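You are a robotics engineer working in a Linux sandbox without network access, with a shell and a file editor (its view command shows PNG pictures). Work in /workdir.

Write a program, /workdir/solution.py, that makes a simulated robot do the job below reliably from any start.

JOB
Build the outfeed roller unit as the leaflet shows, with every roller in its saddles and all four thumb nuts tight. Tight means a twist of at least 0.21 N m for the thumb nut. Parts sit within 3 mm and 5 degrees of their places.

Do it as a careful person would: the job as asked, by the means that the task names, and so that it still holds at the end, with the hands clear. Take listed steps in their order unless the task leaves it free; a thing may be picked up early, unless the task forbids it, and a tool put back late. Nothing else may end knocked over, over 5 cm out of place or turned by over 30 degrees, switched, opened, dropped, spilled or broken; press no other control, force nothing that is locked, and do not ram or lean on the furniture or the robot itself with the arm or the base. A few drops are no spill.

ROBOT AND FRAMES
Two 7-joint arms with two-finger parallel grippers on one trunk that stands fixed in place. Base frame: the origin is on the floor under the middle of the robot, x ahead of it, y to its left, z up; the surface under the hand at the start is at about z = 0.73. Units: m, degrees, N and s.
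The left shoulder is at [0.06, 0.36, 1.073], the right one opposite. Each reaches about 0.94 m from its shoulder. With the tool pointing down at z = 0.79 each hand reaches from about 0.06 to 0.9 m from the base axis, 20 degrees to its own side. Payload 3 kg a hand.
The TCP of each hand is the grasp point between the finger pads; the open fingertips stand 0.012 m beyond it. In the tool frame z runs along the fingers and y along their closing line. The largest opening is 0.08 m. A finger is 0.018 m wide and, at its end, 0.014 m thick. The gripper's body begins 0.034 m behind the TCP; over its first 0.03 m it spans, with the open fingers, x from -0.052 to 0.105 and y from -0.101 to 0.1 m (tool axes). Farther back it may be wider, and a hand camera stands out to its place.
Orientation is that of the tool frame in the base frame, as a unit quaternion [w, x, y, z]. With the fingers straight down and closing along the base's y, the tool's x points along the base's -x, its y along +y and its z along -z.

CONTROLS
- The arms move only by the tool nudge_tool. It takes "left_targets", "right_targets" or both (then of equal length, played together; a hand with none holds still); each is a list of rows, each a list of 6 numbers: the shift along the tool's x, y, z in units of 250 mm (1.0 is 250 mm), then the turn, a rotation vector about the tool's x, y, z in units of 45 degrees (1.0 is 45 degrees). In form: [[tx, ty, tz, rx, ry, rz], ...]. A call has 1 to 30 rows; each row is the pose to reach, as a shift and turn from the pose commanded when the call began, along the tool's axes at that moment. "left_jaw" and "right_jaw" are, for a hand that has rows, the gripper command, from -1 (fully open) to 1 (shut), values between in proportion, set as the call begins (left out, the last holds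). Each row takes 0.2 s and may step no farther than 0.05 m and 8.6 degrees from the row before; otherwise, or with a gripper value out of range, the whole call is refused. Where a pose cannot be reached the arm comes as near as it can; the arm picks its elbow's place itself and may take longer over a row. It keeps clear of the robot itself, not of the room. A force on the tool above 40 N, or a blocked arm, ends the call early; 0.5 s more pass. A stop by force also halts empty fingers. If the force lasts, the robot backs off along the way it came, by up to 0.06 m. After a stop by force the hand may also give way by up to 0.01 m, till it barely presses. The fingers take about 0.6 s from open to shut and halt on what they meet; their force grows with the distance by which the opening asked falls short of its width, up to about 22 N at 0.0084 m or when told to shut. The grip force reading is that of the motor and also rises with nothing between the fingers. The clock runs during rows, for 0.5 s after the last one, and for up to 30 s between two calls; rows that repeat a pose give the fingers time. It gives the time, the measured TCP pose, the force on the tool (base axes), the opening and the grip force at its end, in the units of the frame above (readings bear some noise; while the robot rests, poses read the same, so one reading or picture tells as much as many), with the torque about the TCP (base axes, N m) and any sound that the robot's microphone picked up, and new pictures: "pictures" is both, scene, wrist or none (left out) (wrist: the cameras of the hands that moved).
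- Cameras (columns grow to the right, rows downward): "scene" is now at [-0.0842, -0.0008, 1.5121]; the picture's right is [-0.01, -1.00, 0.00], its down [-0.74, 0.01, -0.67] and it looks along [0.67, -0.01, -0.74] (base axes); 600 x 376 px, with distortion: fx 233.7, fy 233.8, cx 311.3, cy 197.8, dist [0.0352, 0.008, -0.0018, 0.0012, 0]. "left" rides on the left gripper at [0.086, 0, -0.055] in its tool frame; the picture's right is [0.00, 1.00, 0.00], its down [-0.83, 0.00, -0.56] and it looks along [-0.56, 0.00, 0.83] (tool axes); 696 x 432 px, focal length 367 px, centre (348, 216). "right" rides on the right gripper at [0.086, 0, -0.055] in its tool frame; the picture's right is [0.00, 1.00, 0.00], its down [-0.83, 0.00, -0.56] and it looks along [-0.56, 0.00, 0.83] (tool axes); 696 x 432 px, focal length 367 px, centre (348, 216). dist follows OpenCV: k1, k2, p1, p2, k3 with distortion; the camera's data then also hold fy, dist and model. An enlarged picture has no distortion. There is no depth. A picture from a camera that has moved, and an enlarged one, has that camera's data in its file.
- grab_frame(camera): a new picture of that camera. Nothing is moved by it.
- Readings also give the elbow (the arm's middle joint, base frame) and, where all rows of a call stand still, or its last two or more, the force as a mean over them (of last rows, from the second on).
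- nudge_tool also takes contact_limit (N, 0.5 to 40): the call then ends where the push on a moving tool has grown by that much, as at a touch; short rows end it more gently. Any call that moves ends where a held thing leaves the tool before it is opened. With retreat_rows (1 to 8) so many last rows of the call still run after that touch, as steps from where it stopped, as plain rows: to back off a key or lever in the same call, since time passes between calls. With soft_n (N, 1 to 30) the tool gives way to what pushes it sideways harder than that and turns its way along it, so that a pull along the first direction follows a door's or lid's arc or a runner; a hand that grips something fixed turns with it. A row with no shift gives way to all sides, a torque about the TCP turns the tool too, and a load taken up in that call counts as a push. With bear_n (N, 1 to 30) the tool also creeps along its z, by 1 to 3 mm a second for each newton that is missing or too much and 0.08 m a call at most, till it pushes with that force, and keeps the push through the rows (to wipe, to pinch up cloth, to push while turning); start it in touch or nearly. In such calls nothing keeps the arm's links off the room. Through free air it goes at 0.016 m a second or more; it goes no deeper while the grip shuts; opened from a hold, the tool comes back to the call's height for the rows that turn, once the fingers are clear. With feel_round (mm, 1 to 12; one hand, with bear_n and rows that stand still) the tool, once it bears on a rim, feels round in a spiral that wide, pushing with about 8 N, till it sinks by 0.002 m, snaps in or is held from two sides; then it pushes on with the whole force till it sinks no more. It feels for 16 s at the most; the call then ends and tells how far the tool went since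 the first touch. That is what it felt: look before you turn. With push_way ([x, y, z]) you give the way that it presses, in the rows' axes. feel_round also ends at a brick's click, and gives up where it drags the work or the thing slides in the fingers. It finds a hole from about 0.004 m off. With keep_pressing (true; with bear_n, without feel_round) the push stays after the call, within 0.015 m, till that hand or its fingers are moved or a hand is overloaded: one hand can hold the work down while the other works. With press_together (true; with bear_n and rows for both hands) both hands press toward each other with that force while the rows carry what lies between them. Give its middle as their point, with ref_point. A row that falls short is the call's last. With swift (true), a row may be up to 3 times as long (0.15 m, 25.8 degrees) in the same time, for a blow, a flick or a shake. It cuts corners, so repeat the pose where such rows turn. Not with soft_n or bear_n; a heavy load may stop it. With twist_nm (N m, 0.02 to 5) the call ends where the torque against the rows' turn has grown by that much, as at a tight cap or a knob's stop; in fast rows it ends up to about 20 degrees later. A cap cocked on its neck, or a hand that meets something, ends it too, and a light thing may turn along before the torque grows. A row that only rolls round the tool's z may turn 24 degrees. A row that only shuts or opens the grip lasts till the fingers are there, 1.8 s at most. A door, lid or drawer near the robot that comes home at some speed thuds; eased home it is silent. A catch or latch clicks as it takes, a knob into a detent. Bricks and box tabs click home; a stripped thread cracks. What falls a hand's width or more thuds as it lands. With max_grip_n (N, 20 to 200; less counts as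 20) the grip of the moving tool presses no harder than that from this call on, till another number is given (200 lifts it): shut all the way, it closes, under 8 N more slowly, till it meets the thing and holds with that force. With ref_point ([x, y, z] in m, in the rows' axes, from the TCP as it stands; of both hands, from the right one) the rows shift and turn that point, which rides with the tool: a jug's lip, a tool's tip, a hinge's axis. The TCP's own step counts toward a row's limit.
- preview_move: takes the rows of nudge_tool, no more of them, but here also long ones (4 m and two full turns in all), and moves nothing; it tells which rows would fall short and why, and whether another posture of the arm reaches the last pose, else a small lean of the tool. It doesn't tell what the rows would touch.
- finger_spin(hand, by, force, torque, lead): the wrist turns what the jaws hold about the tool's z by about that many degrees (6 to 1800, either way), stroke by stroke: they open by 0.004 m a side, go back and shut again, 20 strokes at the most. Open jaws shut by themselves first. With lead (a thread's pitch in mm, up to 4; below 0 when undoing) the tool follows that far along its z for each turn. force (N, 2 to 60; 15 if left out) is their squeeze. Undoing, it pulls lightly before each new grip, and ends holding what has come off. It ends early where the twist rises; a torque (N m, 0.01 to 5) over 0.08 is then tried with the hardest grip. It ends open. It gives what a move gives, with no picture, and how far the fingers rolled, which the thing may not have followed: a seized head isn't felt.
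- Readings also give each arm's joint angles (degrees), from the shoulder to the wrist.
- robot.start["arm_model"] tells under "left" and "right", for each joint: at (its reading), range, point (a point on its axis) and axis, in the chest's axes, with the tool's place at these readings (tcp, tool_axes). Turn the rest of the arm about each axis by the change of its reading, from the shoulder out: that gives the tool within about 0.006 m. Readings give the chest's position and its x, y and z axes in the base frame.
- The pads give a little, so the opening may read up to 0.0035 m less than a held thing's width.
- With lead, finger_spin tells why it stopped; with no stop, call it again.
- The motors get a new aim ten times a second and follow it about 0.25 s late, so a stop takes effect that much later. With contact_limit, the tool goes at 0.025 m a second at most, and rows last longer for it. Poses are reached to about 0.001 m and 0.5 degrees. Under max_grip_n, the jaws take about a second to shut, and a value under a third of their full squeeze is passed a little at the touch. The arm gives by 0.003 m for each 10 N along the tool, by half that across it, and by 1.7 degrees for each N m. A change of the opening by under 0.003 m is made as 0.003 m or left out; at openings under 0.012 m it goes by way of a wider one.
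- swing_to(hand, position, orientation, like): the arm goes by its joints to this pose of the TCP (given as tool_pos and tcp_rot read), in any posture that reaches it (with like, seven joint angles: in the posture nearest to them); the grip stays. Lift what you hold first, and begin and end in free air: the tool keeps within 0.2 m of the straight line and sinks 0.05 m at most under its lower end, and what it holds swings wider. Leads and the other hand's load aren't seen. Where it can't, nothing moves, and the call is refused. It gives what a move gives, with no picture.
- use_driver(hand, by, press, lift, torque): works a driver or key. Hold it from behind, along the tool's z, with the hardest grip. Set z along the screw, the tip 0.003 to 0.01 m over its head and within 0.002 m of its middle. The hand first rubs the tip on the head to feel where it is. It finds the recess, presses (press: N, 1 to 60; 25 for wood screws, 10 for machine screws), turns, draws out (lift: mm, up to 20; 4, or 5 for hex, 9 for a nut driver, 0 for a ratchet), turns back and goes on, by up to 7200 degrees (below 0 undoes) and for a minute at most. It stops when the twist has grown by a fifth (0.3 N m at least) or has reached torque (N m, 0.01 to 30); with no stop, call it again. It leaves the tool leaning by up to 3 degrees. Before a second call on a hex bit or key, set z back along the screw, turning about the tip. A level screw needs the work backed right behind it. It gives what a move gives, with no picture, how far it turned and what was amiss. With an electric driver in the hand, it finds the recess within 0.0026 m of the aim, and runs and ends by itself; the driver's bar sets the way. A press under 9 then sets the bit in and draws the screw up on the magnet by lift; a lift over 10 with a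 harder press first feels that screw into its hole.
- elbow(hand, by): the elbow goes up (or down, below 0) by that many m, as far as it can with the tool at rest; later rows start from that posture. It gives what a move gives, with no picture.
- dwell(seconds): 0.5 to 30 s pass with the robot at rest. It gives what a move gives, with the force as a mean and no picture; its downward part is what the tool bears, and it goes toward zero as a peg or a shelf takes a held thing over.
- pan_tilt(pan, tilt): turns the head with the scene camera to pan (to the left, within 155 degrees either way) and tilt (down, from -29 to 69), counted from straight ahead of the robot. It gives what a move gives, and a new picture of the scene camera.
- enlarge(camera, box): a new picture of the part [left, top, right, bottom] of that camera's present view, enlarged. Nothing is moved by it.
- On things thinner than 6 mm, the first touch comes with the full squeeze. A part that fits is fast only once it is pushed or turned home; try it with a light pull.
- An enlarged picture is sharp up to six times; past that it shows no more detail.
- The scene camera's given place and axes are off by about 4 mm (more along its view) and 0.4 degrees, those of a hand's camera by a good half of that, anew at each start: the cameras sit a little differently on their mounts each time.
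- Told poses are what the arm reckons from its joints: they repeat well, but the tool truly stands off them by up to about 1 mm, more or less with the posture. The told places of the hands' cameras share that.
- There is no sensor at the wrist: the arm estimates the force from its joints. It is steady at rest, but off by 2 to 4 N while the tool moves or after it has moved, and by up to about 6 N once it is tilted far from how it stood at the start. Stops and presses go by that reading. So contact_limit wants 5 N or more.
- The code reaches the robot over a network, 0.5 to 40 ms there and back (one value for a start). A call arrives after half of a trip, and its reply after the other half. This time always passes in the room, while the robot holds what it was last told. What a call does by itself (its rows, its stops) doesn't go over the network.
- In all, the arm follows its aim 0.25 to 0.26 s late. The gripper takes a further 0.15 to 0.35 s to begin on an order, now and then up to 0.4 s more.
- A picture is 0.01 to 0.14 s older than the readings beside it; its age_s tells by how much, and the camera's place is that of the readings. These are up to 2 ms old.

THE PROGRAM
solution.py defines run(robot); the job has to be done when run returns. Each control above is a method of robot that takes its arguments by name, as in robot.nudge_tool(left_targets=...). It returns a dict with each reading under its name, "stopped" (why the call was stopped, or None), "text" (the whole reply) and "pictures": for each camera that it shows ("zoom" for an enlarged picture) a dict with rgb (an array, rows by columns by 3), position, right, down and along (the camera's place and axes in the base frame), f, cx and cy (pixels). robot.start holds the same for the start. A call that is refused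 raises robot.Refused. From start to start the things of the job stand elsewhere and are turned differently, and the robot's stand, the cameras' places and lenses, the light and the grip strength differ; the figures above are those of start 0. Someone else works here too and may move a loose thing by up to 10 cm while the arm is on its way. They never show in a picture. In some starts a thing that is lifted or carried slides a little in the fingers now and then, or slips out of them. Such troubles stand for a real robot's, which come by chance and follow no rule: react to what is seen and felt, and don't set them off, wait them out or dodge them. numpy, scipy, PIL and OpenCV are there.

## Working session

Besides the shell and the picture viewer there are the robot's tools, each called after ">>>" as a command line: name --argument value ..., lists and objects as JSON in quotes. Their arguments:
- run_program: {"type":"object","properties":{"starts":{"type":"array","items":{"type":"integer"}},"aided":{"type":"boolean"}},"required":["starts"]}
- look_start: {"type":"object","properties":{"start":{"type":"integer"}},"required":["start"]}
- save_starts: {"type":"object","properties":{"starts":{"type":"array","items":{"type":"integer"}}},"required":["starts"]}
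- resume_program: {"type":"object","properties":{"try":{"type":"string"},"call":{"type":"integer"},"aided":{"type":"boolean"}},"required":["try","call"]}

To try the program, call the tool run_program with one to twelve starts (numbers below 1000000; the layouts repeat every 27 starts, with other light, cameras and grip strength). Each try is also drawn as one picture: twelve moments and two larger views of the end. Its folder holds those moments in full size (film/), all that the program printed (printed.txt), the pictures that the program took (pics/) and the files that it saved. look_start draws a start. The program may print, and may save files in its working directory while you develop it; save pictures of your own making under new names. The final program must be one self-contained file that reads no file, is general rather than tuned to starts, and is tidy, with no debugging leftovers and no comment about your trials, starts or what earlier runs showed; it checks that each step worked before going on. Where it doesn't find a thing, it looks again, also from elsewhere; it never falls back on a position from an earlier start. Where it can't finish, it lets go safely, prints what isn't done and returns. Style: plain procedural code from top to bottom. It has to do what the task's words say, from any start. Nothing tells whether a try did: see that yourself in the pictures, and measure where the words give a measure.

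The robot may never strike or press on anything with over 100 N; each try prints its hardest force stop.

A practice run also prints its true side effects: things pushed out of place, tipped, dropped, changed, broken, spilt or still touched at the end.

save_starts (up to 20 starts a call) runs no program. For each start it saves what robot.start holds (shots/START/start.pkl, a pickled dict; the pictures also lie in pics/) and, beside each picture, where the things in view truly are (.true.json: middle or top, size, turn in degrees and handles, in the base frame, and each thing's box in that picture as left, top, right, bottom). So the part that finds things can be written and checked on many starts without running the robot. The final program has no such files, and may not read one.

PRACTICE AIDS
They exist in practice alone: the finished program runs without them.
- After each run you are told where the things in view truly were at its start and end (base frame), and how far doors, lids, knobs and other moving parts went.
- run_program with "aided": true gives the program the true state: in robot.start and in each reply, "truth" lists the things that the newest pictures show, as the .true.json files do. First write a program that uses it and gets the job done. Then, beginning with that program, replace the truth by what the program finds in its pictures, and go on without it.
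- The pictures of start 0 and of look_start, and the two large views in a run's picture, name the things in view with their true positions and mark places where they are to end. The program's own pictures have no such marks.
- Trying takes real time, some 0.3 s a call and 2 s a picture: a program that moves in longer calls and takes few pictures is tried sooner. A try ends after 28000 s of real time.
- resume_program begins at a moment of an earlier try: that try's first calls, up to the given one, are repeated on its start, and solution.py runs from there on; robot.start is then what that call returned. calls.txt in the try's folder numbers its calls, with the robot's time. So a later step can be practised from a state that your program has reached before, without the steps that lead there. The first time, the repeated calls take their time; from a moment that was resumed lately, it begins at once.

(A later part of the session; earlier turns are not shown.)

```bash
cd /workdir && cat src/f_*.py src/g_*.py src/h_*.py
```

```text
# ---------------------------------------------------------------- moving the arms

HANDS = ("left", "right")
SIDE = {"left": 1, "right": -1}
DOWN = np.diag([-1.0, 1.0, -1.0])
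FULL_OPENING = 0.08
WRIST_BACK, WRIST_ASIDE, ARM_LENGTH = 0.207, 0.088, 0.719
POSTURE_AT_REST = [-25, -41, 0, 159, 0, 62, -25]


class Stuck(Exception):
    """An arm can't be got out of the way."""


def other_hand(hand):
    return HANDS[hand == "left"]


def note(job, reply):
    job.readings.update(reply)
    return reply


def tool_pose(job, hand):
    w, x, y, z = job.readings[hand + "_tcp_rot"]
    return frame(job.readings[hand + "_tool_pos"], Rotation.from_quat([x, y, z, w]).as_matrix())


def opening(job, hand):
    return job.readings[hand + "_grip_width"]


def tool_turn(yaw=0, pitch=0):
    """Fingers down, with the camera towards the robot at yaw 0; pitch lifts the camera's side."""
    return turn(Z, yaw) @ DOWN @ turn(Y, pitch)


def coordinates(job, hand, poses):
    """Poses as place, lean (a rotation vector) and yaw, the yaw counted within the wrist's range of roll."""
    fingers = poses[..., :3, 2]
    lean = unit(np.cross(-Z, fingers)) * np.arccos(np.clip(-fingers[..., 2:], -1, 1))
    level = rotation_by(-lean) @ poses[..., :3, :3]
    middle = middle_yaw(job, hand, poses)
    yaw = middle + (np.degrees(np.arctan2(-level[..., 1, 0], -level[..., 0, 0])) - middle + 180) % 360 - 180
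    return np.concatenate([poses[..., :3, 3], lean, yaw[..., None]], axis=-1)


def middle_yaw(job, hand, poses):
    out = poses[..., :3, 3] - WRIST_BACK * poses[..., :3, 2] - job.shoulders[hand]
    return np.degrees(np.arctan2(out[..., 1], out[..., 0])) - 45 * SIDE[hand]


def between(job, hand, start, end, step=0.045, swing=8.0):
    """The poses that lead from one pose to another in steps of at most that many metres and degrees."""
    first, last = coordinates(job, hand, start), coordinates(job, hand, end)
    change = last - first
    count = int(max(np.linalg.norm(change[:3]) / step, (np.degrees(np.linalg.norm(change[3:6])) + abs(change[6])) / swing)) + 1
    steps = first + np.outer(np.arange(1, count + 1) / count, change)
    return list(frame(steps[:, :3], rotation_by(steps[:, 3:6]) @ tool_turn(steps[:, 6])))


def rows_to(job, hand, poses):
    relative = inverse(tool_pose(job, hand)) @ np.array(poses)
    return np.c_[relative[:, :3, 3] / 0.25, Rotation.from_matrix(relative[:, :3, :3]).as_rotvec(degrees=True) / 45].tolist()


def jaw_order(hand, width):
    return {} if width is None else {hand + "_jaw": float(np.clip(1 - 2 * width / FULL_OPENING, -1, 1))}


def move(job, hand, *goals, width=None, step=0.045, **options):
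    """Takes the tool through the goals. Tells whether it got to the last one without a stop."""
    poses = []
    for start, end in zip((tool_pose(job, hand),) + goals, goals):
        poses += between(job, hand, start, end, step)
    poses.append(poses[-1])
    for part in np.array_split(poses, (len(poses) + 29) // 30):
        rows = {hand + "_targets": rows_to(job, hand, part)}
        reply = note(job, job.robot.nudge_tool(**rows, **jaw_order(hand, width), **options))
        if reply["stopped"] or distance(tool_pose(job, hand), part[-1]) > 6 * MM:
            return False
    return True


def lift_elbow(job, hand):
    """Turns of the tool let the elbow sink sideways, towards the joints' limits; this raises it again."""
    tilt, twist = np.sin(np.radians(job.readings[hand + "_joint angles"][1:3]))
    if abs(tilt * twist) > 0.2:
        note(job, job.robot.elbow(hand=hand, by=0.3))


def is_twisted(job, hand):
    return abs(job.readings[hand + "_joint angles"][2]) > 45


def set_jaws(job, hand, width, **options):
    note(job, job.robot.nudge_tool(**{hand + "_targets": [[0] * 6]}, **jaw_order(hand, width), **options))
    return opening(job, hand)


# ---------------------------------------------------------------- reach and room

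FINGER = np.r_[grid((-6, -2, 2, 6), (0, 5, 10, 14.5), (12,)), grid((-9, 9), (0, 5, 10, 14.5), (9, 2, -6)),
               grid((-10, 0, 10), (8, 21), (-15,)), grid((-11, 0, 11), (12, 27), (-25,))] * MM
PALM = np.r_[grid((-21, -7, 7, 21), np.linspace(-98, 98, 15), (-34,)), grid((-30, 30), np.linspace(-98, 98, 15), (-50, -90)),
             grid((-50, -36), (-30, -15, 0, 15, 30), (-35, -75)),
             [(x, y, z) for y in (-12, 0, 12) for x, z in ((45, -62), (60, -62), (76, -60), (95, -47), (108, -68))],
             np.concatenate([48 * spokes(Z, 12) + (0, 0, z) for z in (-115, -150, -190)])] * MM
FOREARM = grid(np.arange(-0.03, 0.25, 0.025), np.arange(-0.1, 0.11, 0.025))


def wrist_of(job, hand, poses):
    fingers = poses[..., :3, 2]
    behind = poses[..., :3, 3] - WRIST_BACK * fingers
    return behind + WRIST_ASIDE * unit(np.cross(fingers, np.cross(job.shoulders[hand] - behind, fingers)))


def lean_of(poses):
    return arc(-poses[..., 2, 2])


def strain(job, hand, poses):
    """How awkward tool poses are for an arm; infinite where it can't take them."""
    out = wrist_of(job, hand, poses) - job.shoulders[hand]
    stretch, lean = np.linalg.norm(out, axis=-1), lean_of(poses)
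    roll = np.abs(coordinates(job, hand, poses)[..., 6] - middle_yaw(job, hand, poses))
    bend = np.degrees(np.arctan2(out[..., 2], np.hypot(out[..., 0], out[..., 1])) - np.arccos(np.minimum(stretch / ARM_LENGTH, 1))
                      - np.arctan2(poses[..., 2, 2], np.sum(poses[..., :2, 2] * unit(out[..., :2]), axis=-1)))
    cost = ((lean / 25) ** 2 + (np.maximum(stretch - 0.68, 0) / 0.018) ** 2 + (np.maximum(roll - 90, 0) / 40) ** 2
            + np.maximum(15 - bend, 0) * lean / 400)
    possible = ((stretch < ARM_LENGTH - 2 * MM) & (stretch > 0.27) & (roll < 152) & (bend > -22) & (lean < 56)
                & (SIDE[hand] * poses[..., 1, 3] > -0.27))
    return np.where(possible, cost, np.inf)


def relief(job, without=None):
    """Maps of the height of all that is on the table, in cells of a millimetre: a fine one for the fingers, which
    leaves one thing out, and a coarse one for the rest of the hand."""
    heights = np.full(np.round(np.multiply(CELLS, CELL / MM)).astype(int), job.floor, np.float32)
    for thing in job.things:
        if thing is not without:
            emboss(heights, thing)
    fine = cv2.dilate(heights, np.ones((5, 5)))
    if without in job.things:
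        emboss(heights, without)
    return Record(fine=fine, coarse=cv2.dilate(heights, np.ones((17, 17))))


def emboss(heights, thing):
    for solid in (moved_solid(solid, thing.pose) for solid in thing.model.solids):
        cells = (solid.corners[:, :2] - CORNER) / MM
        low, high = (np.clip(ends, 0, heights.shape).astype(int) for ends in (cells.min(0), cells.max(0) + 2))
        x, y = (CORNER[i] + np.arange(low[i], high[i]) * MM for i in (0, 1))
        upward = solid.normals[:, 2] + 1e-6
        levels = (solid.offsets - x[:, None, None] * solid.normals[:, 0] - y[:, None] * solid.normals[:, 1]) / upward
        top, bottom = levels[..., upward > 0].min(-1), levels[..., upward < 0].max(-1)
        part = heights[low[0]:high[0], low[1]:high[1]]
        np.maximum(part, np.where(top > bottom, top, 0), out=part, casting="unsafe")


def heights_at(heights, points):
    cells = np.clip(np.round((points[..., :2] - CORNER) / MM).astype(int), 0, np.subtract(heights.shape, 1))
    return heights[cells[..., 0], cells[..., 1]]


def height_over(heights, points):
    return (points[..., 2] - heights_at(heights, points)).min(-1)


def finger_room(maps, poses, widths):
    one = FINGER + np.multiply.outer(np.divide(widths, 2), Y)[..., None, :]
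    return height_over(maps.fine, apply(poses, np.concatenate([one, one * (1, -1, 1)], axis=-2))) - 1.2 * MM


def headroom(job, hand, maps, poses, widths):
    """How far the tool could sink from these poses before fingers, palm or forearm come too near to something."""
    wrist = wrist_of(job, hand, poses)[..., None, :]
    back = unit(job.shoulders[hand] - wrist)
    underside = wrist + FOREARM[:, :1] * back + FOREARM[:, 1:] * unit(np.cross(back, Z)) - 0.06 * Z
    body = np.concatenate([apply(poses, PALM), underside], axis=-2)
    return np.minimum(finger_room(maps, poses, widths), height_over(maps.coarse, body) - 3 * MM)


def park(job, hand):
    """Takes an arm to its place of rest, and untwists it there."""
    home = frame((0.35, 0.5 * SIDE[hand], 1.05), tool_turn())
    for _ in range(2):
        start = tool_pose(job, hand)
        if distance(start, home) > 0.02:
            move(job, hand, raised(start, max(0.95 - start[2, 3], 0)), home)
            lift_elbow(job, hand)
    if distance(tool_pose(job, hand), home) > 0.02 or is_twisted(job, hand):
        note(job, job.robot.swing_to(hand=hand, position=home[:3, 3].tolist(), orientation=[0, 0, 1, 0], like=POSTURE_AT_REST))
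    if distance(tool_pose(job, hand), home) > 0.02:
        raise Stuck(f"the {hand} arm doesn't get to its place of rest")


def room_for(job, hand, maps, poses, width):
    """The headroom of a hand, together with the part that it carries."""
    room = headroom(job, hand, maps, poses, width)
    if job.load is None:
        return room
    body = np.r_[job.load.model.points, job.load.model.corners]
    return np.minimum(room, height_over(maps.coarse, apply(poses @ job.load.held, body)))


def way_to(job, hand, goal, width, clearance):
    """The stations on the way to a goal, which is raised till it has that clearance: none between if the way is short
    and free, otherwise up, across as low as things allow, and down."""
    start, maps = tool_pose(job, hand), relief(job)
    goal = raised(goal, max(clearance - room_for(job, hand, maps, goal, width), 0))
    way = np.array([start] + between(job, hand, start, goal, 0.006, 2))
    room = room_for(job, hand, maps, way, width)
    if np.linalg.norm((goal - start)[:2, 3]) < 0.07 and room.min() > 6 * MM:
        return [goal]
    level = max((way[:, 2, 3] - room).max() + 0.018, job.floor + 0.085)
    return [raised(pose, max(level - pose[2, 3], 0)) for pose in (start, goal)] + [goal]


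def travel(job, hand, goal, width=None, clearance=-np.inf):
    """Parks the other arm and goes to a goal. Tells whether it got there, at the second try if need be."""
    park(job, other_hand(hand))
    for _ in range(2):
        if job.load is None and is_twisted(job, hand):
            park(job, hand)
        stations = way_to(job, hand, goal, max(opening(job, hand), width or 0), clearance)
        arrived = move(job, hand, *stations, width=width, step=0.045 if len(stations) > 1 else 0.03)
        stopped = job.readings["stopped"]
        lift_elbow(job, hand)
        if arrived or stopped:
            break
    return arrived


# ---------------------------------------------------------------- looking

def tool_view(job, hand, picture):
    """A view through a hand's camera, without the fingers, and with the tool's pose at that moment."""
    view = make_view(picture, job.corrections[hand])
    view.tool = view.pose @ inverse(job.mounts[hand] @ job.corrections[hand])
    half = opening(job, hand) / 2 / MM
    finger = [grid((-10.5, 10.5), half + np.array([-1, 16]), (-8, 13)),
              np.r_[grid((-11, 11), half + np.array([5, 17]), (-5,)), grid((-13, 13), half + np.array([11, 30]), (-25, -34))]]
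    return masked_view(view, [apply(view.tool, corners * (1, side, 1) * MM) for corners in finger for side in (-1, 1)])


def in_tool_frame(view):
    return moved_view(view, inverse(view.tool))


def picture_from(job, hand, reply):
    """A hand camera's picture, with its place reckoned from the tool's reading, by which the arm is steered."""
    (picture,) = note(job, reply)["pictures"].values()
    return {**picture, "position": (tool_pose(job, hand) @ job.mounts[hand])[:3, 3]}


def snap(job, hand):
    return tool_view(job, hand, picture_from(job, hand, job.robot.grab_frame(camera=hand)))


def look_from(job, hand, pose):
    """A view from that pose, or from over it, with the empty fingers wide open."""
    travel(job, hand, pose, FULL_OPENING, clearance=0.012)
    if opening(job, hand) < FULL_OPENING - 2 * MM:
        set_jaws(job, hand, FULL_OPENING)
    return snap(job, hand)


def joined(left, right):
    """Two pictures side by side, the second made as bright as the first along the seam."""
    return np.hstack([left, right * np.median((left[:, -1] + 1.0) / (right[:, 0] + 1.0))])


def doubled_picture(job, hand):
    """A picture of twice the camera's resolution, put together from its four enlarged quarters."""
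    high, wide = (size // 2 for size in job.lenses[hand].open.shape)
    quarters = [picture_from(job, hand, job.robot.enlarge(camera=hand, box=[left, top, left + wide, top + high]))
                for top in (0, high) for left in (0, wide)]
    halves = [joined(left["rgb"], right["rgb"]).swapaxes(0, 1) for left, right in (quarters[:2], quarters[2:])]
    return {**quarters[0], "rgb": np.ascontiguousarray(joined(*halves).swapaxes(0, 1).clip(0, 255), np.uint8)}


def calibrate(job, hand, pictures):
    """Finds how a hand's camera really sits, from where its pictures show the open fingers."""
    job.shots[hand] = (job.shots[hand] + pictures)[-8:]
    mount = job.mounts[hand]
    views = [moved_view(view, mount @ inverse(view.pose)) for view in map(make_view, job.shots[hand])]
    starts = frame(grid((-3.5, 0, 3.5), (-3.5, 0, 3.5), (-6, -2, 2, 6)) @ mount[:3, :3].T * MM)
    fingers = best_fit(views, FINGERS, starts, tolerance=0.15 * MM, reaches=(2.5, 1.6, 1, 0.6, 0.4, 0.3),
                       trust=(4, 4, 4, 0.2, 0.2, 0.2), prior=np.eye(4))
    job.corrections[hand] = inverse(mount) @ inverse(fingers.pose) @ mount


def viewpoints(job, points, height, need):
    """Hands and tool poses, at about that height, from which the cameras see each point as often as needed."""
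    low, high = points.min(0) - 0.25 * height, points.max(0) + 0.25 * height
    eyes = np.c_[job.chance.uniform(low[:2], high[:2], (2500, 2)), np.full(2500, job.floor + height)]
    turned = tool_turn(job.chance.uniform(0, 360, 2500), job.chance.uniform(0, 35, 2500))
    maps, offers = relief(job), []
    for hand in HANDS:
        lens = job.lenses[hand]
        poses = frame(eyes - turned @ lens.eye, turned)
        cost = strain(job, hand, poses)
        usable = cost < 4
        usable[usable] = headroom(job, hand, maps, poses[usable], FULL_OPENING) > 0.03
        seen = in_sight(lens, project(lens, apply(inverse(poses[usable]), points))[0])
        seen &= np.linalg.norm(points - eyes[usable, None], axis=-1) < 1.45 * height
        offers += zip([hand] * len(seen), poses[usable], eyes[usable], seen, 1 - 0.03 * cost[usable])
    hands, poses, eyes, seen, worth = (np.array(column) for column in zip(*offers))
    wanted, chosen = np.full(len(points), float(need)), []
    while len(chosen) < 16:
        gain = seen @ np.maximum(wanted, 0) * worth * np.where(hands == job.hand, 1.1, 1)
        if gain.max() < 0.04 * len(points):
            break
        best = gain.argmax()
        chosen.append((str(hands[best]), poses[best]))
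        wanted -= seen[best]
        worth = worth * np.clip(np.linalg.norm(eyes - eyes[best], axis=-1) / (0.45 * height), 0, 1)
    return sorted(chosen, key=lambda choice: (choice[0] != job.hand, SIDE[choice[0]] * choice[1][1, 3]))


def look_over(job, points, height, need):
    """Views of the points from several places; from high up they are taken at double resolution."""
    views = []
    for hand, group in itertools.groupby(viewpoints(job, points, height, need), key=lambda choice: choice[0]):
        job.hand, shots = hand, []
        for _, pose in group:
            if height < 0.25:
                views.append(look_from(job, hand, pose))
            else:
                travel(job, hand, pose, FULL_OPENING)
                shots.append(doubled_picture(job, hand))
        if shots:
            calibrate(job, hand, shots)
            views += [tool_view(job, hand, picture) for picture in shots]
    return views
```

```bash
cd /workdir && cat src/i_*.py src/j_*.py
```

```text
# ---------------------------------------------------------------- keeping track of the things

CONVINCING = 0.45


def things_of(job, model):
    return [thing for thing in job.things if thing.model is model]


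def loose_parts(job, model):
    return [part for part in things_of(job, model) if part.seat is None]


def free_seats(job, model):
    return sorted(set(range(model.count)) - {part.seat for part in things_of(job, model)})


def others_than(job, thing):
    return [other for other in job.things if other is not thing]


def forget(job, part):
    job.things, job.last_seen = others_than(job, part), part.pose[:3, 3]


def is_possible(job, part):
    """Tells whether a part can be where it seems: in a free seat, or not inside anything else."""
    points = apply(part.pose, np.r_[part.model.points, 0.5 * part.model.points])
    return part.seat is not None or points[:, 2].min() > job.floor - 4 * MM and all(
        inside(other.model, apply(inverse(other.pose), points), -1.5 * MM).mean() < 0.12
        and distance(other.pose, part.pose) > 0.01 for other in others_than(job, part))


def misfit(model, pose, goal):
    """How far a part's pose is from a goal: across and upwards in mm, and in degrees, its symmetries aside."""
    relative = inverse(goal) @ pose
    if model is ROLLER or model is NUT:
        angle = arc(abs(relative[0, 0]) if model is ROLLER else relative[2, 2])
    else:
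        angle = angle_of(relative[:3, :3] @ model.symmetries).min()
    shift = (pose - goal)[:3, 3] / MM
    return np.hypot(*shift[:2]), shift[2], angle


def settle(job, part):
    """Notes in which seat a part sits, if in any. A nut counts from the tip of its stud on."""
    part.seat = None
    for seat in free_seats(job, part.model):
        across, up, angle = misfit(part.model, part.pose, job.base.pose @ part.model.seats[seat])
        if across < 2.5 and -3 < up < (10 if part.model is NUT else 2.5) and angle < (8 if part.model is NUT else 4.5):
            part.seat = seat
    if part.seat is not None and part.model is not NUT:
        part.pose = job.base.pose @ part.model.seats[part.seat]


def bodies_of(things):
    """The corners of the things' solids, with a margin."""
    return [apply(thing.pose, solid.corners + 2 * MM * np.sign(solid.corners - solid.corners.mean(0)))
            for thing in things for solid in thing.model.solids]


def gap_under(maps, part):
    return height_over(maps.fine, apply(part.pose, np.r_[part.model.corners, part.model.points]))


def spot(job, views, model, top):
    """Adds the missing parts of a kind that the views show; small ones are sought up to that height over the table.
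    Each round takes the clearest finds, which then no longer draw seeds from the others."""
    for least in (0.56, CONVINCING):
        if len(views) < 2 or len(things_of(job, model)) == model.count:
            return
        known = bodies_of(thing for thing in job.things if thing.seat is None and thing.model not in (BASE, MAT))
        rest, maps, finds = [masked_view(view, known) for view in views], relief(job), []
        for seed in outline_seeds(rest, model) if model.outline else tint_seeds(rest, model, maps, top):
            find = identify(views, model, seed, job.things)
            if find and find.support > least and has_tint(views, find) and (model.outline or gap_under(maps, find) < 6 * MM):
                finds.append(find)
                add_part(job, find, 0.62)
            if len(things_of(job, model)) == model.count:
                return
        for find in sorted(finds, key=lambda find: -find.support):
            add_part(job, find, least)


def add_part(job, find, least):
    if find.support > least and len(things_of(job, find.model)) < find.model.count and find not in job.things:
        settle(job, find)
        if is_possible(job, find):
            job.things.append(find)


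def find_again(job, views, part, more_starts=()):
    """Measures a part anew where it should be. If it isn't there, it is forgotten and sought elsewhere in the views."""
    others = others_than(job, part)
    found = best_fit(views, part.model, [part.pose, *more_starts], others, trust=(5, 5, 5, 10, 10, 10))
    if found.support < 0.6 or not part.model.outline:
        rival = identify(views, part.model, levelled(part.pose), others)
        if rival and rival.support > found.support + 0.02:
            found = rival
    if found.support > CONVINCING:
        part.pose = found.pose
        settle(job, part)
        if is_possible(job, part):
            return True
    forget(job, part)
    spot(job, views, part.model, 0.08)
    return False


def put_base(job, pose):
    """Notes the base's pose; what is built on it goes along."""
    for part in job.things:
        if part.seat is not None:
            part.pose = pose @ inverse(job.base.pose) @ part.pose
    job.base.pose = pose


def measure_unit(job, views):
    """Measures the base with all that is built on it. Tells whether it is there."""
    built = [part for part in job.things if part.seat is not None and part.model is not NUT]
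    whole = compound([(BASE, np.eye(4))] + [(part.model, part.model.seats[part.seat]) for part in built])
    screens = [part for part in job.things if part.model in PARTS and part not in built]
    found = best_fit(views, whole, [levelled(job.base.pose)], screens, reaches=(4, 3, 2, 1.2, 0.8, 0.7),
                     trust=(3, 3, 1, 0.1, 0.1, 0.6))
    if found.support > 0.35:
        put_base(job, found.pose)
    return found.support > 0.35


def area(middle, half_x, half_y):
    return np.r_[middle[:2], TABLE + 0.015] + grid(np.linspace(-half_x, half_x, 9), np.linspace(-half_y, half_y, 19), (0,))


def find_obstacle(job, views, model, starts, reaches, trust):
    """Seeks a thing that only stands in the way, from rough starts."""
    job.things = [thing for thing in job.things if thing.model is not model]
    found = best_fit(views, model, starts, job.things, 2.5 * MM, reaches=reaches, trust=trust)
    if found.support > 0.35:
        job.things.append(found)


def overview(job):
    """Finds the middle of the work and the leaflet, roughly, with the head's camera."""
    high, wide = note(job, job.robot.pan_tilt(pan=0, tilt=40))["pictures"]["scene"]["rgb"].shape[:2]
    box = [wide * 2 // 9, high * 2 // 9, wide * 7 // 9, high * 7 // 9]
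    view = make_view(job.robot.enlarge(camera="scene", box=box)["pictures"]["zoom"])
    middle = outline_seeds([view], BASE)[0][:3, 3]
    places = grid(np.arange(0.25, 0.4, 0.03), np.arange(-0.16, 0.17, 0.04), (0,)) + np.r_[middle[:2], TABLE + 0.129]
    starts = combined(frame(places), frame(rotation=turns(Z, (-97, -90, -83)) @ turn(X, 60)))
    find_obstacle(job, [view], LEAFLET, starts, (25, 15, 8, 4), (30, 30, 1, 0.5, 0.5, 8))
    return middle


def survey(job, middle, half_x=0.23, half_y=0.47):
    """Looks over the table from high up and finds all loose things afresh. Tells whether the base was found."""
    views = look_over(job, area(middle, half_x, half_y), 0.33, 3)
    finds = [identify(views, BASE, seed, ()) for seed in outline_seeds(views, BASE)[:6]]
    base = max((find for find in finds if find), key=lambda find: find.support, default=None)
    if base is None or base.support < CONVINCING:
        return False
    job.base = job.base or base
    job.base.seen = True
    poses = base.pose @ frame(rotation=HALF_TURNS)
    put_base(job, poses[np.argmax(poses[:, :3, 0] @ job.base.pose[:3, 0])])
    job.things = [job.base] + [thing for thing in job.things if thing.seat is not None or thing.model is LEAFLET]
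    for leaflet in things_of(job, LEAFLET):
        leaflet.pose = fit(views, LEAFLET, leaflet.pose, (8, 5, 3), (8, 8, 1, 0.5, 0.5, 2))
    starts = job.base.pose @ frame(grid((-0.04, 0, 0.04), (-0.04, 0, 0.04), (-0.018,)))
    find_obstacle(job, views, MAT, starts, (25, 15, 8, 4, 2.5), (40, 40, 0.5, 0.1, 0.1, 5))
    job.floor = min(thing.pose[2, 3] + thing.model.corners[:, 2].min() for thing in [job.base] + things_of(job, MAT))
    for model in (KEEPER, RAIL, ROLLER):
        spot(job, views, model, 0.035)
    for mat in things_of(job, MAT):
        for model, aside in ((RACK, 0.28), (STICKS, 0.34)):
            starts = mat.pose @ frame(grid((-aside, aside), (-0.02, 0, 0.02), (model.size[2] / 2,)), turn(Z, 90 * (model is STICKS)))
            find_obstacle(job, views, model, starts, (8, 5, 3), (15, 15, 0.5, 0.1, 0.1, 2))
    for model in (NUT, SADDLE):
        spot(job, views, model, 0.035)
    return True


def search(job, model):
    """Seeks a part of this kind: around the place where one was lost, then all over the table, then further out."""
    if job.last_seen is not None:
        spot(job, look_over(job, area(job.last_seen, 0.12, 0.12), 0.2, 3), model, 0.08)
        job.last_seen = None
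    for half_x, half_y in ((0.23, 0.47), (0.33, 0.6)):
        if not loose_parts(job, model) and free_seats(job, model):
            spot(job, look_over(job, area(job.base.pose[:3, 3], half_x, half_y), 0.33, 3), model, 0.08)


# ---------------------------------------------------------------- choosing grips and places

PAD = grid(np.arange(-7.5, 8, 1.5), (0,), np.arange(-4.5, 12, 1.5)) * MM
LEEWAYS = np.array([7, 11, 17, 25]) * MM
PITCHES = np.arange(-30, 41, 1.5)
SLACK = combined(turns(Z, (0, -12, 12, -24, 24)), np.r_[[np.eye(3)], turns(X, (-14, 14)), turns(Y, (-14, 14))])


def grips_on(model, holds):
    """The ways to hold a part: tool poses in its frame, the widths held, and costs that grow as less of the pads bears."""
    poses, widths, costs = [], [], []
    for middle, across, width, deepest in holds:
        square = frame(np.multiply(middle, MM), np.c_[np.cross(across, np.roll(across, 1)), across, np.roll(across, 1)])
        offsets = grid((0, -4, 4), (0,), [-depth for depth in (3, 5.5, 8, 10, 12.5, 15) if depth <= deepest]) * MM
        grips = combined(square @ frame(rotation=turns(Y, np.arange(0, 360, 7.5))), frame(offsets))
        bearing = np.min([inside(model, apply(grips, PAD + side * (width / 2 - 1.5) * MM * Y)).mean(-1) for side in (-1, 1)], axis=0)
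        for grip, share in zip(grips[bearing > 0.15], bearing[bearing > 0.15]):
            poses.append(grip)
            widths.append(width * MM)
            costs.append(0.6 / share + abs((inverse(grip) @ square)[0, 3]) / 0.005)
    return np.array(poses), np.array(widths), np.array(costs)


def tool_costs(job, hand, maps, poses, widths, least_room):
    """What it costs to put the tool at these poses; infinite where it is out of reach or lacks room."""
    costs = np.where(lean_of(poses) < 56, 0, np.inf)
    costs[costs == 0] = strain(job, hand, poses[costs == 0])
    usable = np.isfinite(costs)
    room = headroom(job, hand, maps, poses[usable], np.broadcast_to(widths, costs.shape)[usable])
    costs[usable] += np.where(room > least_room, np.exp(-np.maximum(room, 0) / (2 * MM)), np.inf)
    return costs


def leeway_at(maps, poses, widths):
    """How much wider than these widths the fingers can open."""
    return LEEWAYS[np.cumprod([finger_room(maps, poses, widths + more) > 0 for more in LEEWAYS[1:]], axis=0).sum(0)]


def seat_places(job, model):
    """The free seats, each as often as it can be taken, and the tool's aim within them."""
    seats = free_seats(job, model)
    return np.repeat(seats, len(model.symmetries)), combined(model.seats[seats], frame(rotation=model.symmetries))


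def seating_costs(job, hand, maps, model, grips, widths, least_room):
    """The cost of each place in the free seats for each grip. A nut has to lie on the tool's axis, to be spun, and a
    rail held by its end hangs too loosely."""
    poses = job.base.pose @ seat_places(job, model)[1][:, None] @ grips
    costs = tool_costs(job, hand, maps, poses, widths + LEEWAYS[0], least_room)
    if model is NUT:
        costs[:, (lean_of(grips) > 4) | (np.linalg.norm(inverse(grips)[:, :2, 3], axis=1) > 1.3 * MM)] = np.inf
    if model is RAIL:
        costs[:, abs(grips[:, 0, 3]) > 0.1] = np.inf
    return costs


def landing_costs(model, grips):
    """The cost of setting a part down, for each grip and pitch of the tool: it grows with the quarter turns that the
    part still lacks to stand upright, and with the angle by which it drops onto a face."""
    ups = np.einsum("sij,gjk,pk->gpsi", model.symmetries, grips[:, :3, :3], tool_turn(0, PITCHES)[:, 2], optimize=True)
    drop, quarters = arc(abs(ups).max((2, 3))), np.round(arc(ups[..., 2].max(2)) / 90)
    slope = 90 - arc(abs(ups[:, :, 0, 0])) if model.outline else 0
    too_far = np.maximum(drop - 23, 0) + np.maximum(slope - 1.5, 0)
    return 18 * quarters + (drop / 15) ** 2 + 10 * too_far + (PITCHES / 25) ** 2


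def best_grip(job, part, hand, holds, slack, maps):
    """The best of these holds, taken askew by any of these turns, such that the part can go to a seat or else be set
    down in a handier way. The more tries have failed, the more chance has a say."""
    model = part.model
    gap = np.clip(gap_under(relief(job, part), part), -2.5 * MM, 3 * MM)
    near = Record(fine=maps.fine + gap, coarse=maps.coarse + gap)
    grips, widths, weakness = grips_on(model, holds)
    alike = model.symmetries[::3 if len(slack) > 1 and model is NUT else 1]
    poses = frame(part.pose[:3, 3], combined(slack, part.pose[:3, :3] @ alike))[:, None] @ grips
    costs = tool_costs(job, hand, near, poses, widths + LEEWAYS[0], 0)
    usable = np.isfinite(costs)
    if not usable.any():
        return []
    costs[usable] += 0.02 / leeway_at(near, poses[usable], np.broadcast_to(widths, costs.shape)[usable])
    costs += np.repeat((angle_of(slack) / 9) ** 2 + 3 * (len(slack) > 1), len(alike))[:, None]
    costs += 1.5 * part.tries * job.chance.random(costs.shape)
    (usable,) = np.nonzero(usable.any(0))
    onward = np.minimum(seating_costs(job, hand, relief(job, part), model, grips[usable], widths[usable], 0.3 * MM).min(0),
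                        7 + landing_costs(model, grips[usable]).min(1))
    total = costs.min(0)[usable] + weakness[usable] + onward
    best = usable[total.argmin()]
    pose = poses[costs[:, best].argmin(), best]
    return [Record(hand=hand, pose=pose, held=inverse(grips[best]), width=widths[best],
                   opening=widths[best] + leeway_at(near, pose, widths[best]), cost=total.min() + 0.3 * (hand != job.hand))]


def plan_grip(job, part, hands):
    """The best way to take a part, or None. If need be, a rail is taken by an end, and a small part a little askew."""
    holds, maps = part.model.holds, relief(job, part)
    plans = [plan for hand in hands for plan in best_grip(job, part, hand, holds, SLACK[:1], maps)]
    if all(plan.cost > 16 for plan in plans):
        if part.model is RAIL:
            maps.fine = np.maximum(maps.fine, relief(job).fine - 2.5 * MM)
            plans += [plan for hand in hands for plan in best_grip(job, part, hand, END_HOLDS, SLACK[:1], maps)]
        elif not part.model.outline:
            plans += [plan for hand in hands for plan in best_grip(job, part, hand, holds, SLACK[1:], maps)]
    return min(plans, key=lambda plan: plan.cost, default=None)


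def plan_seat(job, hand):
    """The seat for the carried part and its place there, in the base's frame; None if no seat can be reached."""
    part = job.load
    costs = seating_costs(job, hand, relief(job), part.model, inverse(part.held)[None], np.array([part.width]), -1.5 * MM)[:, 0]
    costs += 1.5 * part.tries * job.chance.random(len(costs))
    return seat_places(job, part.model)[1][costs.argmin()] if np.isfinite(costs.min()) else None


def plan_rest(job, hand):
    """The tool's pose to set the carried part down: on a level place with room around it that both hands reach, and
    if it lies on its side, then with its top towards the robot."""
    part, maps, count = job.load, relief(job), 4000
    landing = landing_costs(part.model, inverse(part.held)[None])[0]
    choice = job.chance.choice(np.flatnonzero(landing < landing.min() + 5), count)
    yaws = job.chance.normal(90 * job.chance.integers(0, 4, count), 8 if part.model.outline else 25)
    places = frame(apply(job.base.pose, job.chance.uniform((-0.37, -0.16, 0), (0.37, 0.16, 0), (count, 3))),
                   tool_turn(yaws, PITCHES[choice]) @ part.held[:3, :3])
    body = apply(places, np.r_[part.model.corners, part.model.points[::3], 0.5 * part.model.corners])
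    poses = raised(places, -height_over(maps.fine, body)) @ inverse(part.held)
    costs = landing[choice] + 4 * places[:, 0, 2] + tool_costs(job, hand, maps, poses, part.width + LEEWAYS[0], 0)
    for margin, cost in ((3, 100), (14, 6), (28, 4)):
        square = np.ones((2 * margin + 1,) * 2)
        level = heights_at(cv2.dilate(maps.fine, square), body).max(1) - heights_at(cv2.erode(maps.fine, square), body).min(1)
        costs += cost * (level > 2.5 * MM)
    upright = frame((poses @ part.held)[:, :3, 3], tool_turn())
    costs += sum(np.minimum(strain(job, either, upright), 4) for either in HANDS) + 4 * distance(poses, tool_pose(job, hand))
    return poses[costs.argmin()] if costs.min() < 95 else part.origin @ inverse(part.held)
```

```bash
cd /workdir && cat src/k_*.py src/l_*.py
```

```text
# ---------------------------------------------------------------- handling the parts

TWIST = 0.32


def beside(job, hand, pose, height, model):
    """A pose over this one, to its side and towards the end of a long part, for a second view."""
    ahead = 0.02 + model.size[0] / 4
    poses = raised(pose @ frame([(ahead, -0.045, 0), (ahead, 0.045, 0), (0, -0.045, 0), (0, 0.045, 0), (0, 0, 0)]), height)
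    return poses[np.argmin(np.minimum(strain(job, hand, poses), 50) + (0, 0, 5, 5, 20))]


def is_holding(job, hand):
    return abs(opening(job, hand) - job.load.width + MM) < 3 * MM


def measure_load(job, hand, view):
    """Measures how the carried part sits in the fingers: as it was gripped, unless it has clearly slid since.
    Tells whether it is held and could be made out."""
    if not is_holding(job, hand):
        return False
    part, views = job.load, [in_tool_frame(view)]
    screens = [Record(model=thing.model, pose=inverse(view.tool) @ thing.pose) for thing in job.things]
    how = dict(screens=screens, tolerance=0.3 * MM, reaches=(2, 1.2, 0.8, 0.5, 0.4), prior=part.gripped)
    found = best_fit(views, part.model, [part.held], trust=(0.4, 0.2, 0.4, 0.3, 1, 0.15), **how)
    moved = distance(found.pose, part.gripped) > 2 * MM
    if found.support < 0.6 or moved:
        slides = grid((0, -4, 4), (0,), (0, -4, 4, 8)) * MM
        tips = turns(Y, np.array([0, -1, 1]) * (4 if part.model.outline else 14))
        starts = [frame(part.held[:3, 3] + slide, tip @ part.held[:3, :3]) for slide in slides for tip in tips]
        slid = best_fit(views, part.model, starts, trust=(4, 0.2, 6, 0.3, 15, 0.15), **how)
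        if slid.support > max(found.support + (-0.02 if moved else 0.12), 0.45):
            found, part.gripped = slid, slid.pose
    if found.support > 0.3:
        part.held = found.pose
    return found.support > 0.3


def carrying_view(job, hand):
    """Measures the carried part, and gives the view without it; None if the part couldn't be measured."""
    view = snap(job, hand)
    if not measure_load(job, hand, view):
        return None
    job.load.pose = view.tool @ job.load.held
    return masked_view(view, bodies_of([job.load]))


def take(job, part):
    """Looks at a part closely, grips it and lifts it. Gives the hand that holds it, or None."""
    plan = plan_grip(job, part, HANDS)
    if plan is None:
        return None
    hand = job.hand = plan.hand
    expected = part.pose
    views = [look_from(job, hand, pose) for pose in (beside(job, hand, plan.pose, 0.09, part.model), raised(plan.pose, 0.04))]
    if not find_again(job, views, part) or part.seat is not None or distance(part.pose, expected) > 0.012:
        return None
    if support(views[-1:], part.model, part.pose, others_than(job, part), ends=False) < 0.4:
        return None
    plan = plan_grip(job, part, [hand])
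    if plan is None or not travel(job, hand, raised(plan.pose, 0.03), plan.opening):
        return None
    move(job, hand, plan.pose, contact_limit=8)
    if distance(tool_pose(job, hand), plan.pose) < 2.5 * MM:
        set_jaws(job, hand, 0)
        job.things, job.load = others_than(job, part), part
        part.held = part.gripped = shifted(plan.held, (inverse(tool_pose(job, hand)) @ plan.pose)[:3, 3] * (1, 0, 1))
        part.width, part.origin = plan.width, plan.pose @ plan.held
        if is_holding(job, hand):
            move(job, hand, raised(plan.pose, 0.04))
            return hand
        job.things, job.load = job.things + [part], None
        set_jaws(job, hand, plan.opening)
    move(job, hand, raised(plan.pose, 0.04))
    return None


def let_go(job, hand):
    """Opens the fingers, rises, and looks where the part has come to lie."""
    part, pose = job.load, tool_pose(job, hand)
    set_jaws(job, hand, part.width + leeway_at(relief(job), pose, part.width))
    part.pose, job.load = pose @ part.held, None
    job.things.append(part)
    check(job, hand, part)


def check(job, hand, part):
    """Rises from a part and measures it from two sides. Tells whether it is in a seat."""
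    pose = tool_pose(job, hand)
    move(job, hand, raised(pose, 0.04))
    views = [look_from(job, hand, pose) for pose in (raised(pose, 0.04), beside(job, hand, pose, 0.08, part.model))]
    if distance(pose, job.base.pose) < 0.16:
        measure_unit(job, [masked_view(view, bodies_of([part])) for view in views])
    return find_again(job, views, part) and part.seat is not None


def set_down(job, hand):
    """Sets the carried part down on a free place; if it has slipped out, notes where to seek it."""
    if opening(job, hand) > 5 * MM:
        goal = plan_rest(job, hand)
        travel(job, hand, raised(goal, 0.02), clearance=0.01)
    if opening(job, hand) > 5 * MM:
        move(job, hand, raised(goal, 0.004), raised(goal, -0.001), contact_limit=7)
        let_go(job, hand)
    else:
        job.load, job.last_seen = None, tool_pose(job, hand)[:3, 3]


def seat_as_seen(job, view, place):
    """Where the carried part is to go. A saddle goes by its rail, which has play on the studs."""
    seat = job.base.pose @ place
    if job.load.model is not SADDLE:
        return seat
    rail = min(things_of(job, RAIL), key=lambda rail: distance(rail.pose, seat))
    seen = best_fit([view], RAIL, [rail.pose], others_than(job, rail), reaches=(1.5, 1, 0.7), trust=(0.6, 0.6, 0.2, 0.1, 0.1, 0.2))
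    return seen.pose @ inverse(rail.pose) @ seat


def insert(job, hand):
    """Brings the carried part to a seat and pushes it home, if need be a little to one side. Tells whether it is there."""
    part, model = job.load, job.load.model
    rest = 7.3 * MM * (model is NUT)
    place = plan_seat(job, hand) if carrying_view(job, hand) else None
    if place is None:
        return False
    lookout = beside(job, hand, job.base.pose @ place @ inverse(part.held), model.entry + 0.06, model)
    far = carrying_view(job, hand) if travel(job, hand, lookout, clearance=0.015) else None
    if not far:
        return False
    measure_unit(job, [far])
    for nudge in ((0, 0), (0, 0), (1, 0), (-1, 0), (0, 1), (0, -1)):
        over = raised(job.base.pose @ place @ inverse(part.held), model.entry + 0.012)
        near = carrying_view(job, hand) if travel(job, hand, over) else None
        if not near or plan_seat(job, hand) is None:
            return False
        job.base.seen = measure_unit(job, [far, near])
        if not job.base.seen:
            return False
        seat = raised(seat_as_seen(job, near, place), rest)
        turned = frame(rotation=turn(Z, 0.4 * nudge[1] * (model in (RAIL, KEEPER))))
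        goal = seat @ turned @ inverse(part.held) @ frame(np.r_[nudge, 0] * MM * (1, model not in (RAIL, KEEPER), 0))
        move(job, hand, raised(goal, model.entry - rest + 0.004), raised(goal, -0.7 * MM), contact_limit=10)
        if carrying_view(job, hand):
            across, up, angle = misfit(model, part.pose, seat)
            if across < 2.5 and up < 2.2 and angle < 6:
                return True
        move(job, hand, raised(goal, model.entry + 0.012))
    return False


def spin(job, hand):
    """Spins the nut between the fingers on. Tells whether the twist rose to the torque wanted."""
    reply = note(job, job.robot.finger_spin(hand=hand, by=1800, force=15, torque=TWIST, lead=1.25))
    return "torque asked" in (reply["stopped"] or "")


def tighten(job, nut):
    """Goes on spinning a nut, taking it anew each time, till it is seen to be down and felt to be tight."""
    for _ in range(6):
        poses = frame(raised(nut.pose, 0.0098)[:3, 3], tool_turn(np.arange(0, 360, 15)))
        hand = job.hand = min(HANDS, key=lambda hand: strain(job, hand, poses).min() + (hand != job.hand))
        goal = poses[np.argmin(strain(job, hand, poses))]
        if not travel(job, hand, raised(goal, 0.025), 0.044) or not move(job, hand, goal, contact_limit=8):
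            continue
        resisted = spin(job, hand)
        if not check(job, hand, nut):
            return
        nut.tight = resisted and misfit(NUT, nut.pose, job.base.pose @ NUT.seats[nut.seat])[1] < 1.2
        if nut.tight:
            return


def fit_part(job, part):
    """One try to bring a part nearer to its seat."""
    part.tries += 1
    hand = take(job, part)
    if hand is None:
        return
    if not insert(job, hand):
        set_down(job, hand)
    elif part.model is not NUT:
        let_go(job, hand)
    else:
        spin(job, hand)
        let_go(job, hand)
        if part.seat is not None:
            tighten(job, part)


# ---------------------------------------------------------------- the job

def new_job(robot):
    """All that the program knows, as it stands at the start."""
    start = robot.start
    job = Record(robot=robot, readings=dict(start), things=[], base=None, load=None, last_seen=None, floor=TABLE,
                 hand="right", chance=np.random.default_rng(0), shoulders={}, mounts={}, corrections={}, shots={}, lenses={})
    for hand in HANDS:
        job.shoulders[hand] = np.add(start["arm_model"][hand]["point"][0], start["chest position"])
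        job.mounts[hand] = inverse(tool_pose(job, hand)) @ camera_pose(start["pictures"][hand])
        job.corrections[hand], job.shots[hand] = np.eye(4), []
        job.lenses[hand] = in_tool_frame(tool_view(job, hand, start["pictures"][hand]))
    return job


def fit_all(job, model):
    """Seats all parts of a kind, taking those first that gave the least trouble. Tells whether that worked."""
    searches = 0
    for _ in range(10 + 5 * model.count):
        if not free_seats(job, model):
            break
        if not job.base.seen and not survey(job, job.base.pose[:3, 3]):
            break
        if all(part.tries >= 4 for part in loose_parts(job, model)):
            if searches == 3 + model.count // 2:
                break
            searches += 1
            for part in loose_parts(job, model):
                forget(job, part)
            search(job, model)
        if loose_parts(job, model):
            fit_part(job, min(loose_parts(job, model), key=lambda part: part.tries // 2))
    return not free_seats(job, model)


def build(job):
    """Goes through the leaflet's steps, as far as they succeed."""
    middle = overview(job)
    if not survey(job, middle) and not survey(job, middle, 0.33, 0.6):
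        return
    for model in PARTS:
        if not fit_all(job, model):
            return
    for nut in things_of(job, NUT):
        if not nut.tight:
            tighten(job, nut)


def clear_hands(job):
    """Sets down what is still held, and takes both arms away from the work."""
    for hand in (job.hand, other_hand(job.hand)):
        try:
            if job.load is not None:
                set_down(job, hand)
            park(job, hand)
        except (job.robot.Refused, Stuck) as trouble:
            print(f"The {hand} hand may not be clear: {trouble}")
            job.load = None


def report(job):
    missing = [f"{len(free_seats(job, model))} x {model.name} not in place" for model in PARTS if free_seats(job, model)]
    missing += ["a thumb nut not tight" for nut in things_of(job, NUT) if nut.seat is not None and not nut.tight]
    print("Not done: " + ", ".join(missing) if missing else "The roller unit is built and its thumb nuts are tight.")


def run(robot):
    job = new_job(robot)
    try:
        for hand in HANDS:
            park(job, hand)
            calibrate(job, hand, [doubled_picture(job, hand)])
        build(job)
    except (robot.Refused, Stuck) as trouble:
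        print("Stopped:", trouble)
    clear_hands(job)
    report(job)
```

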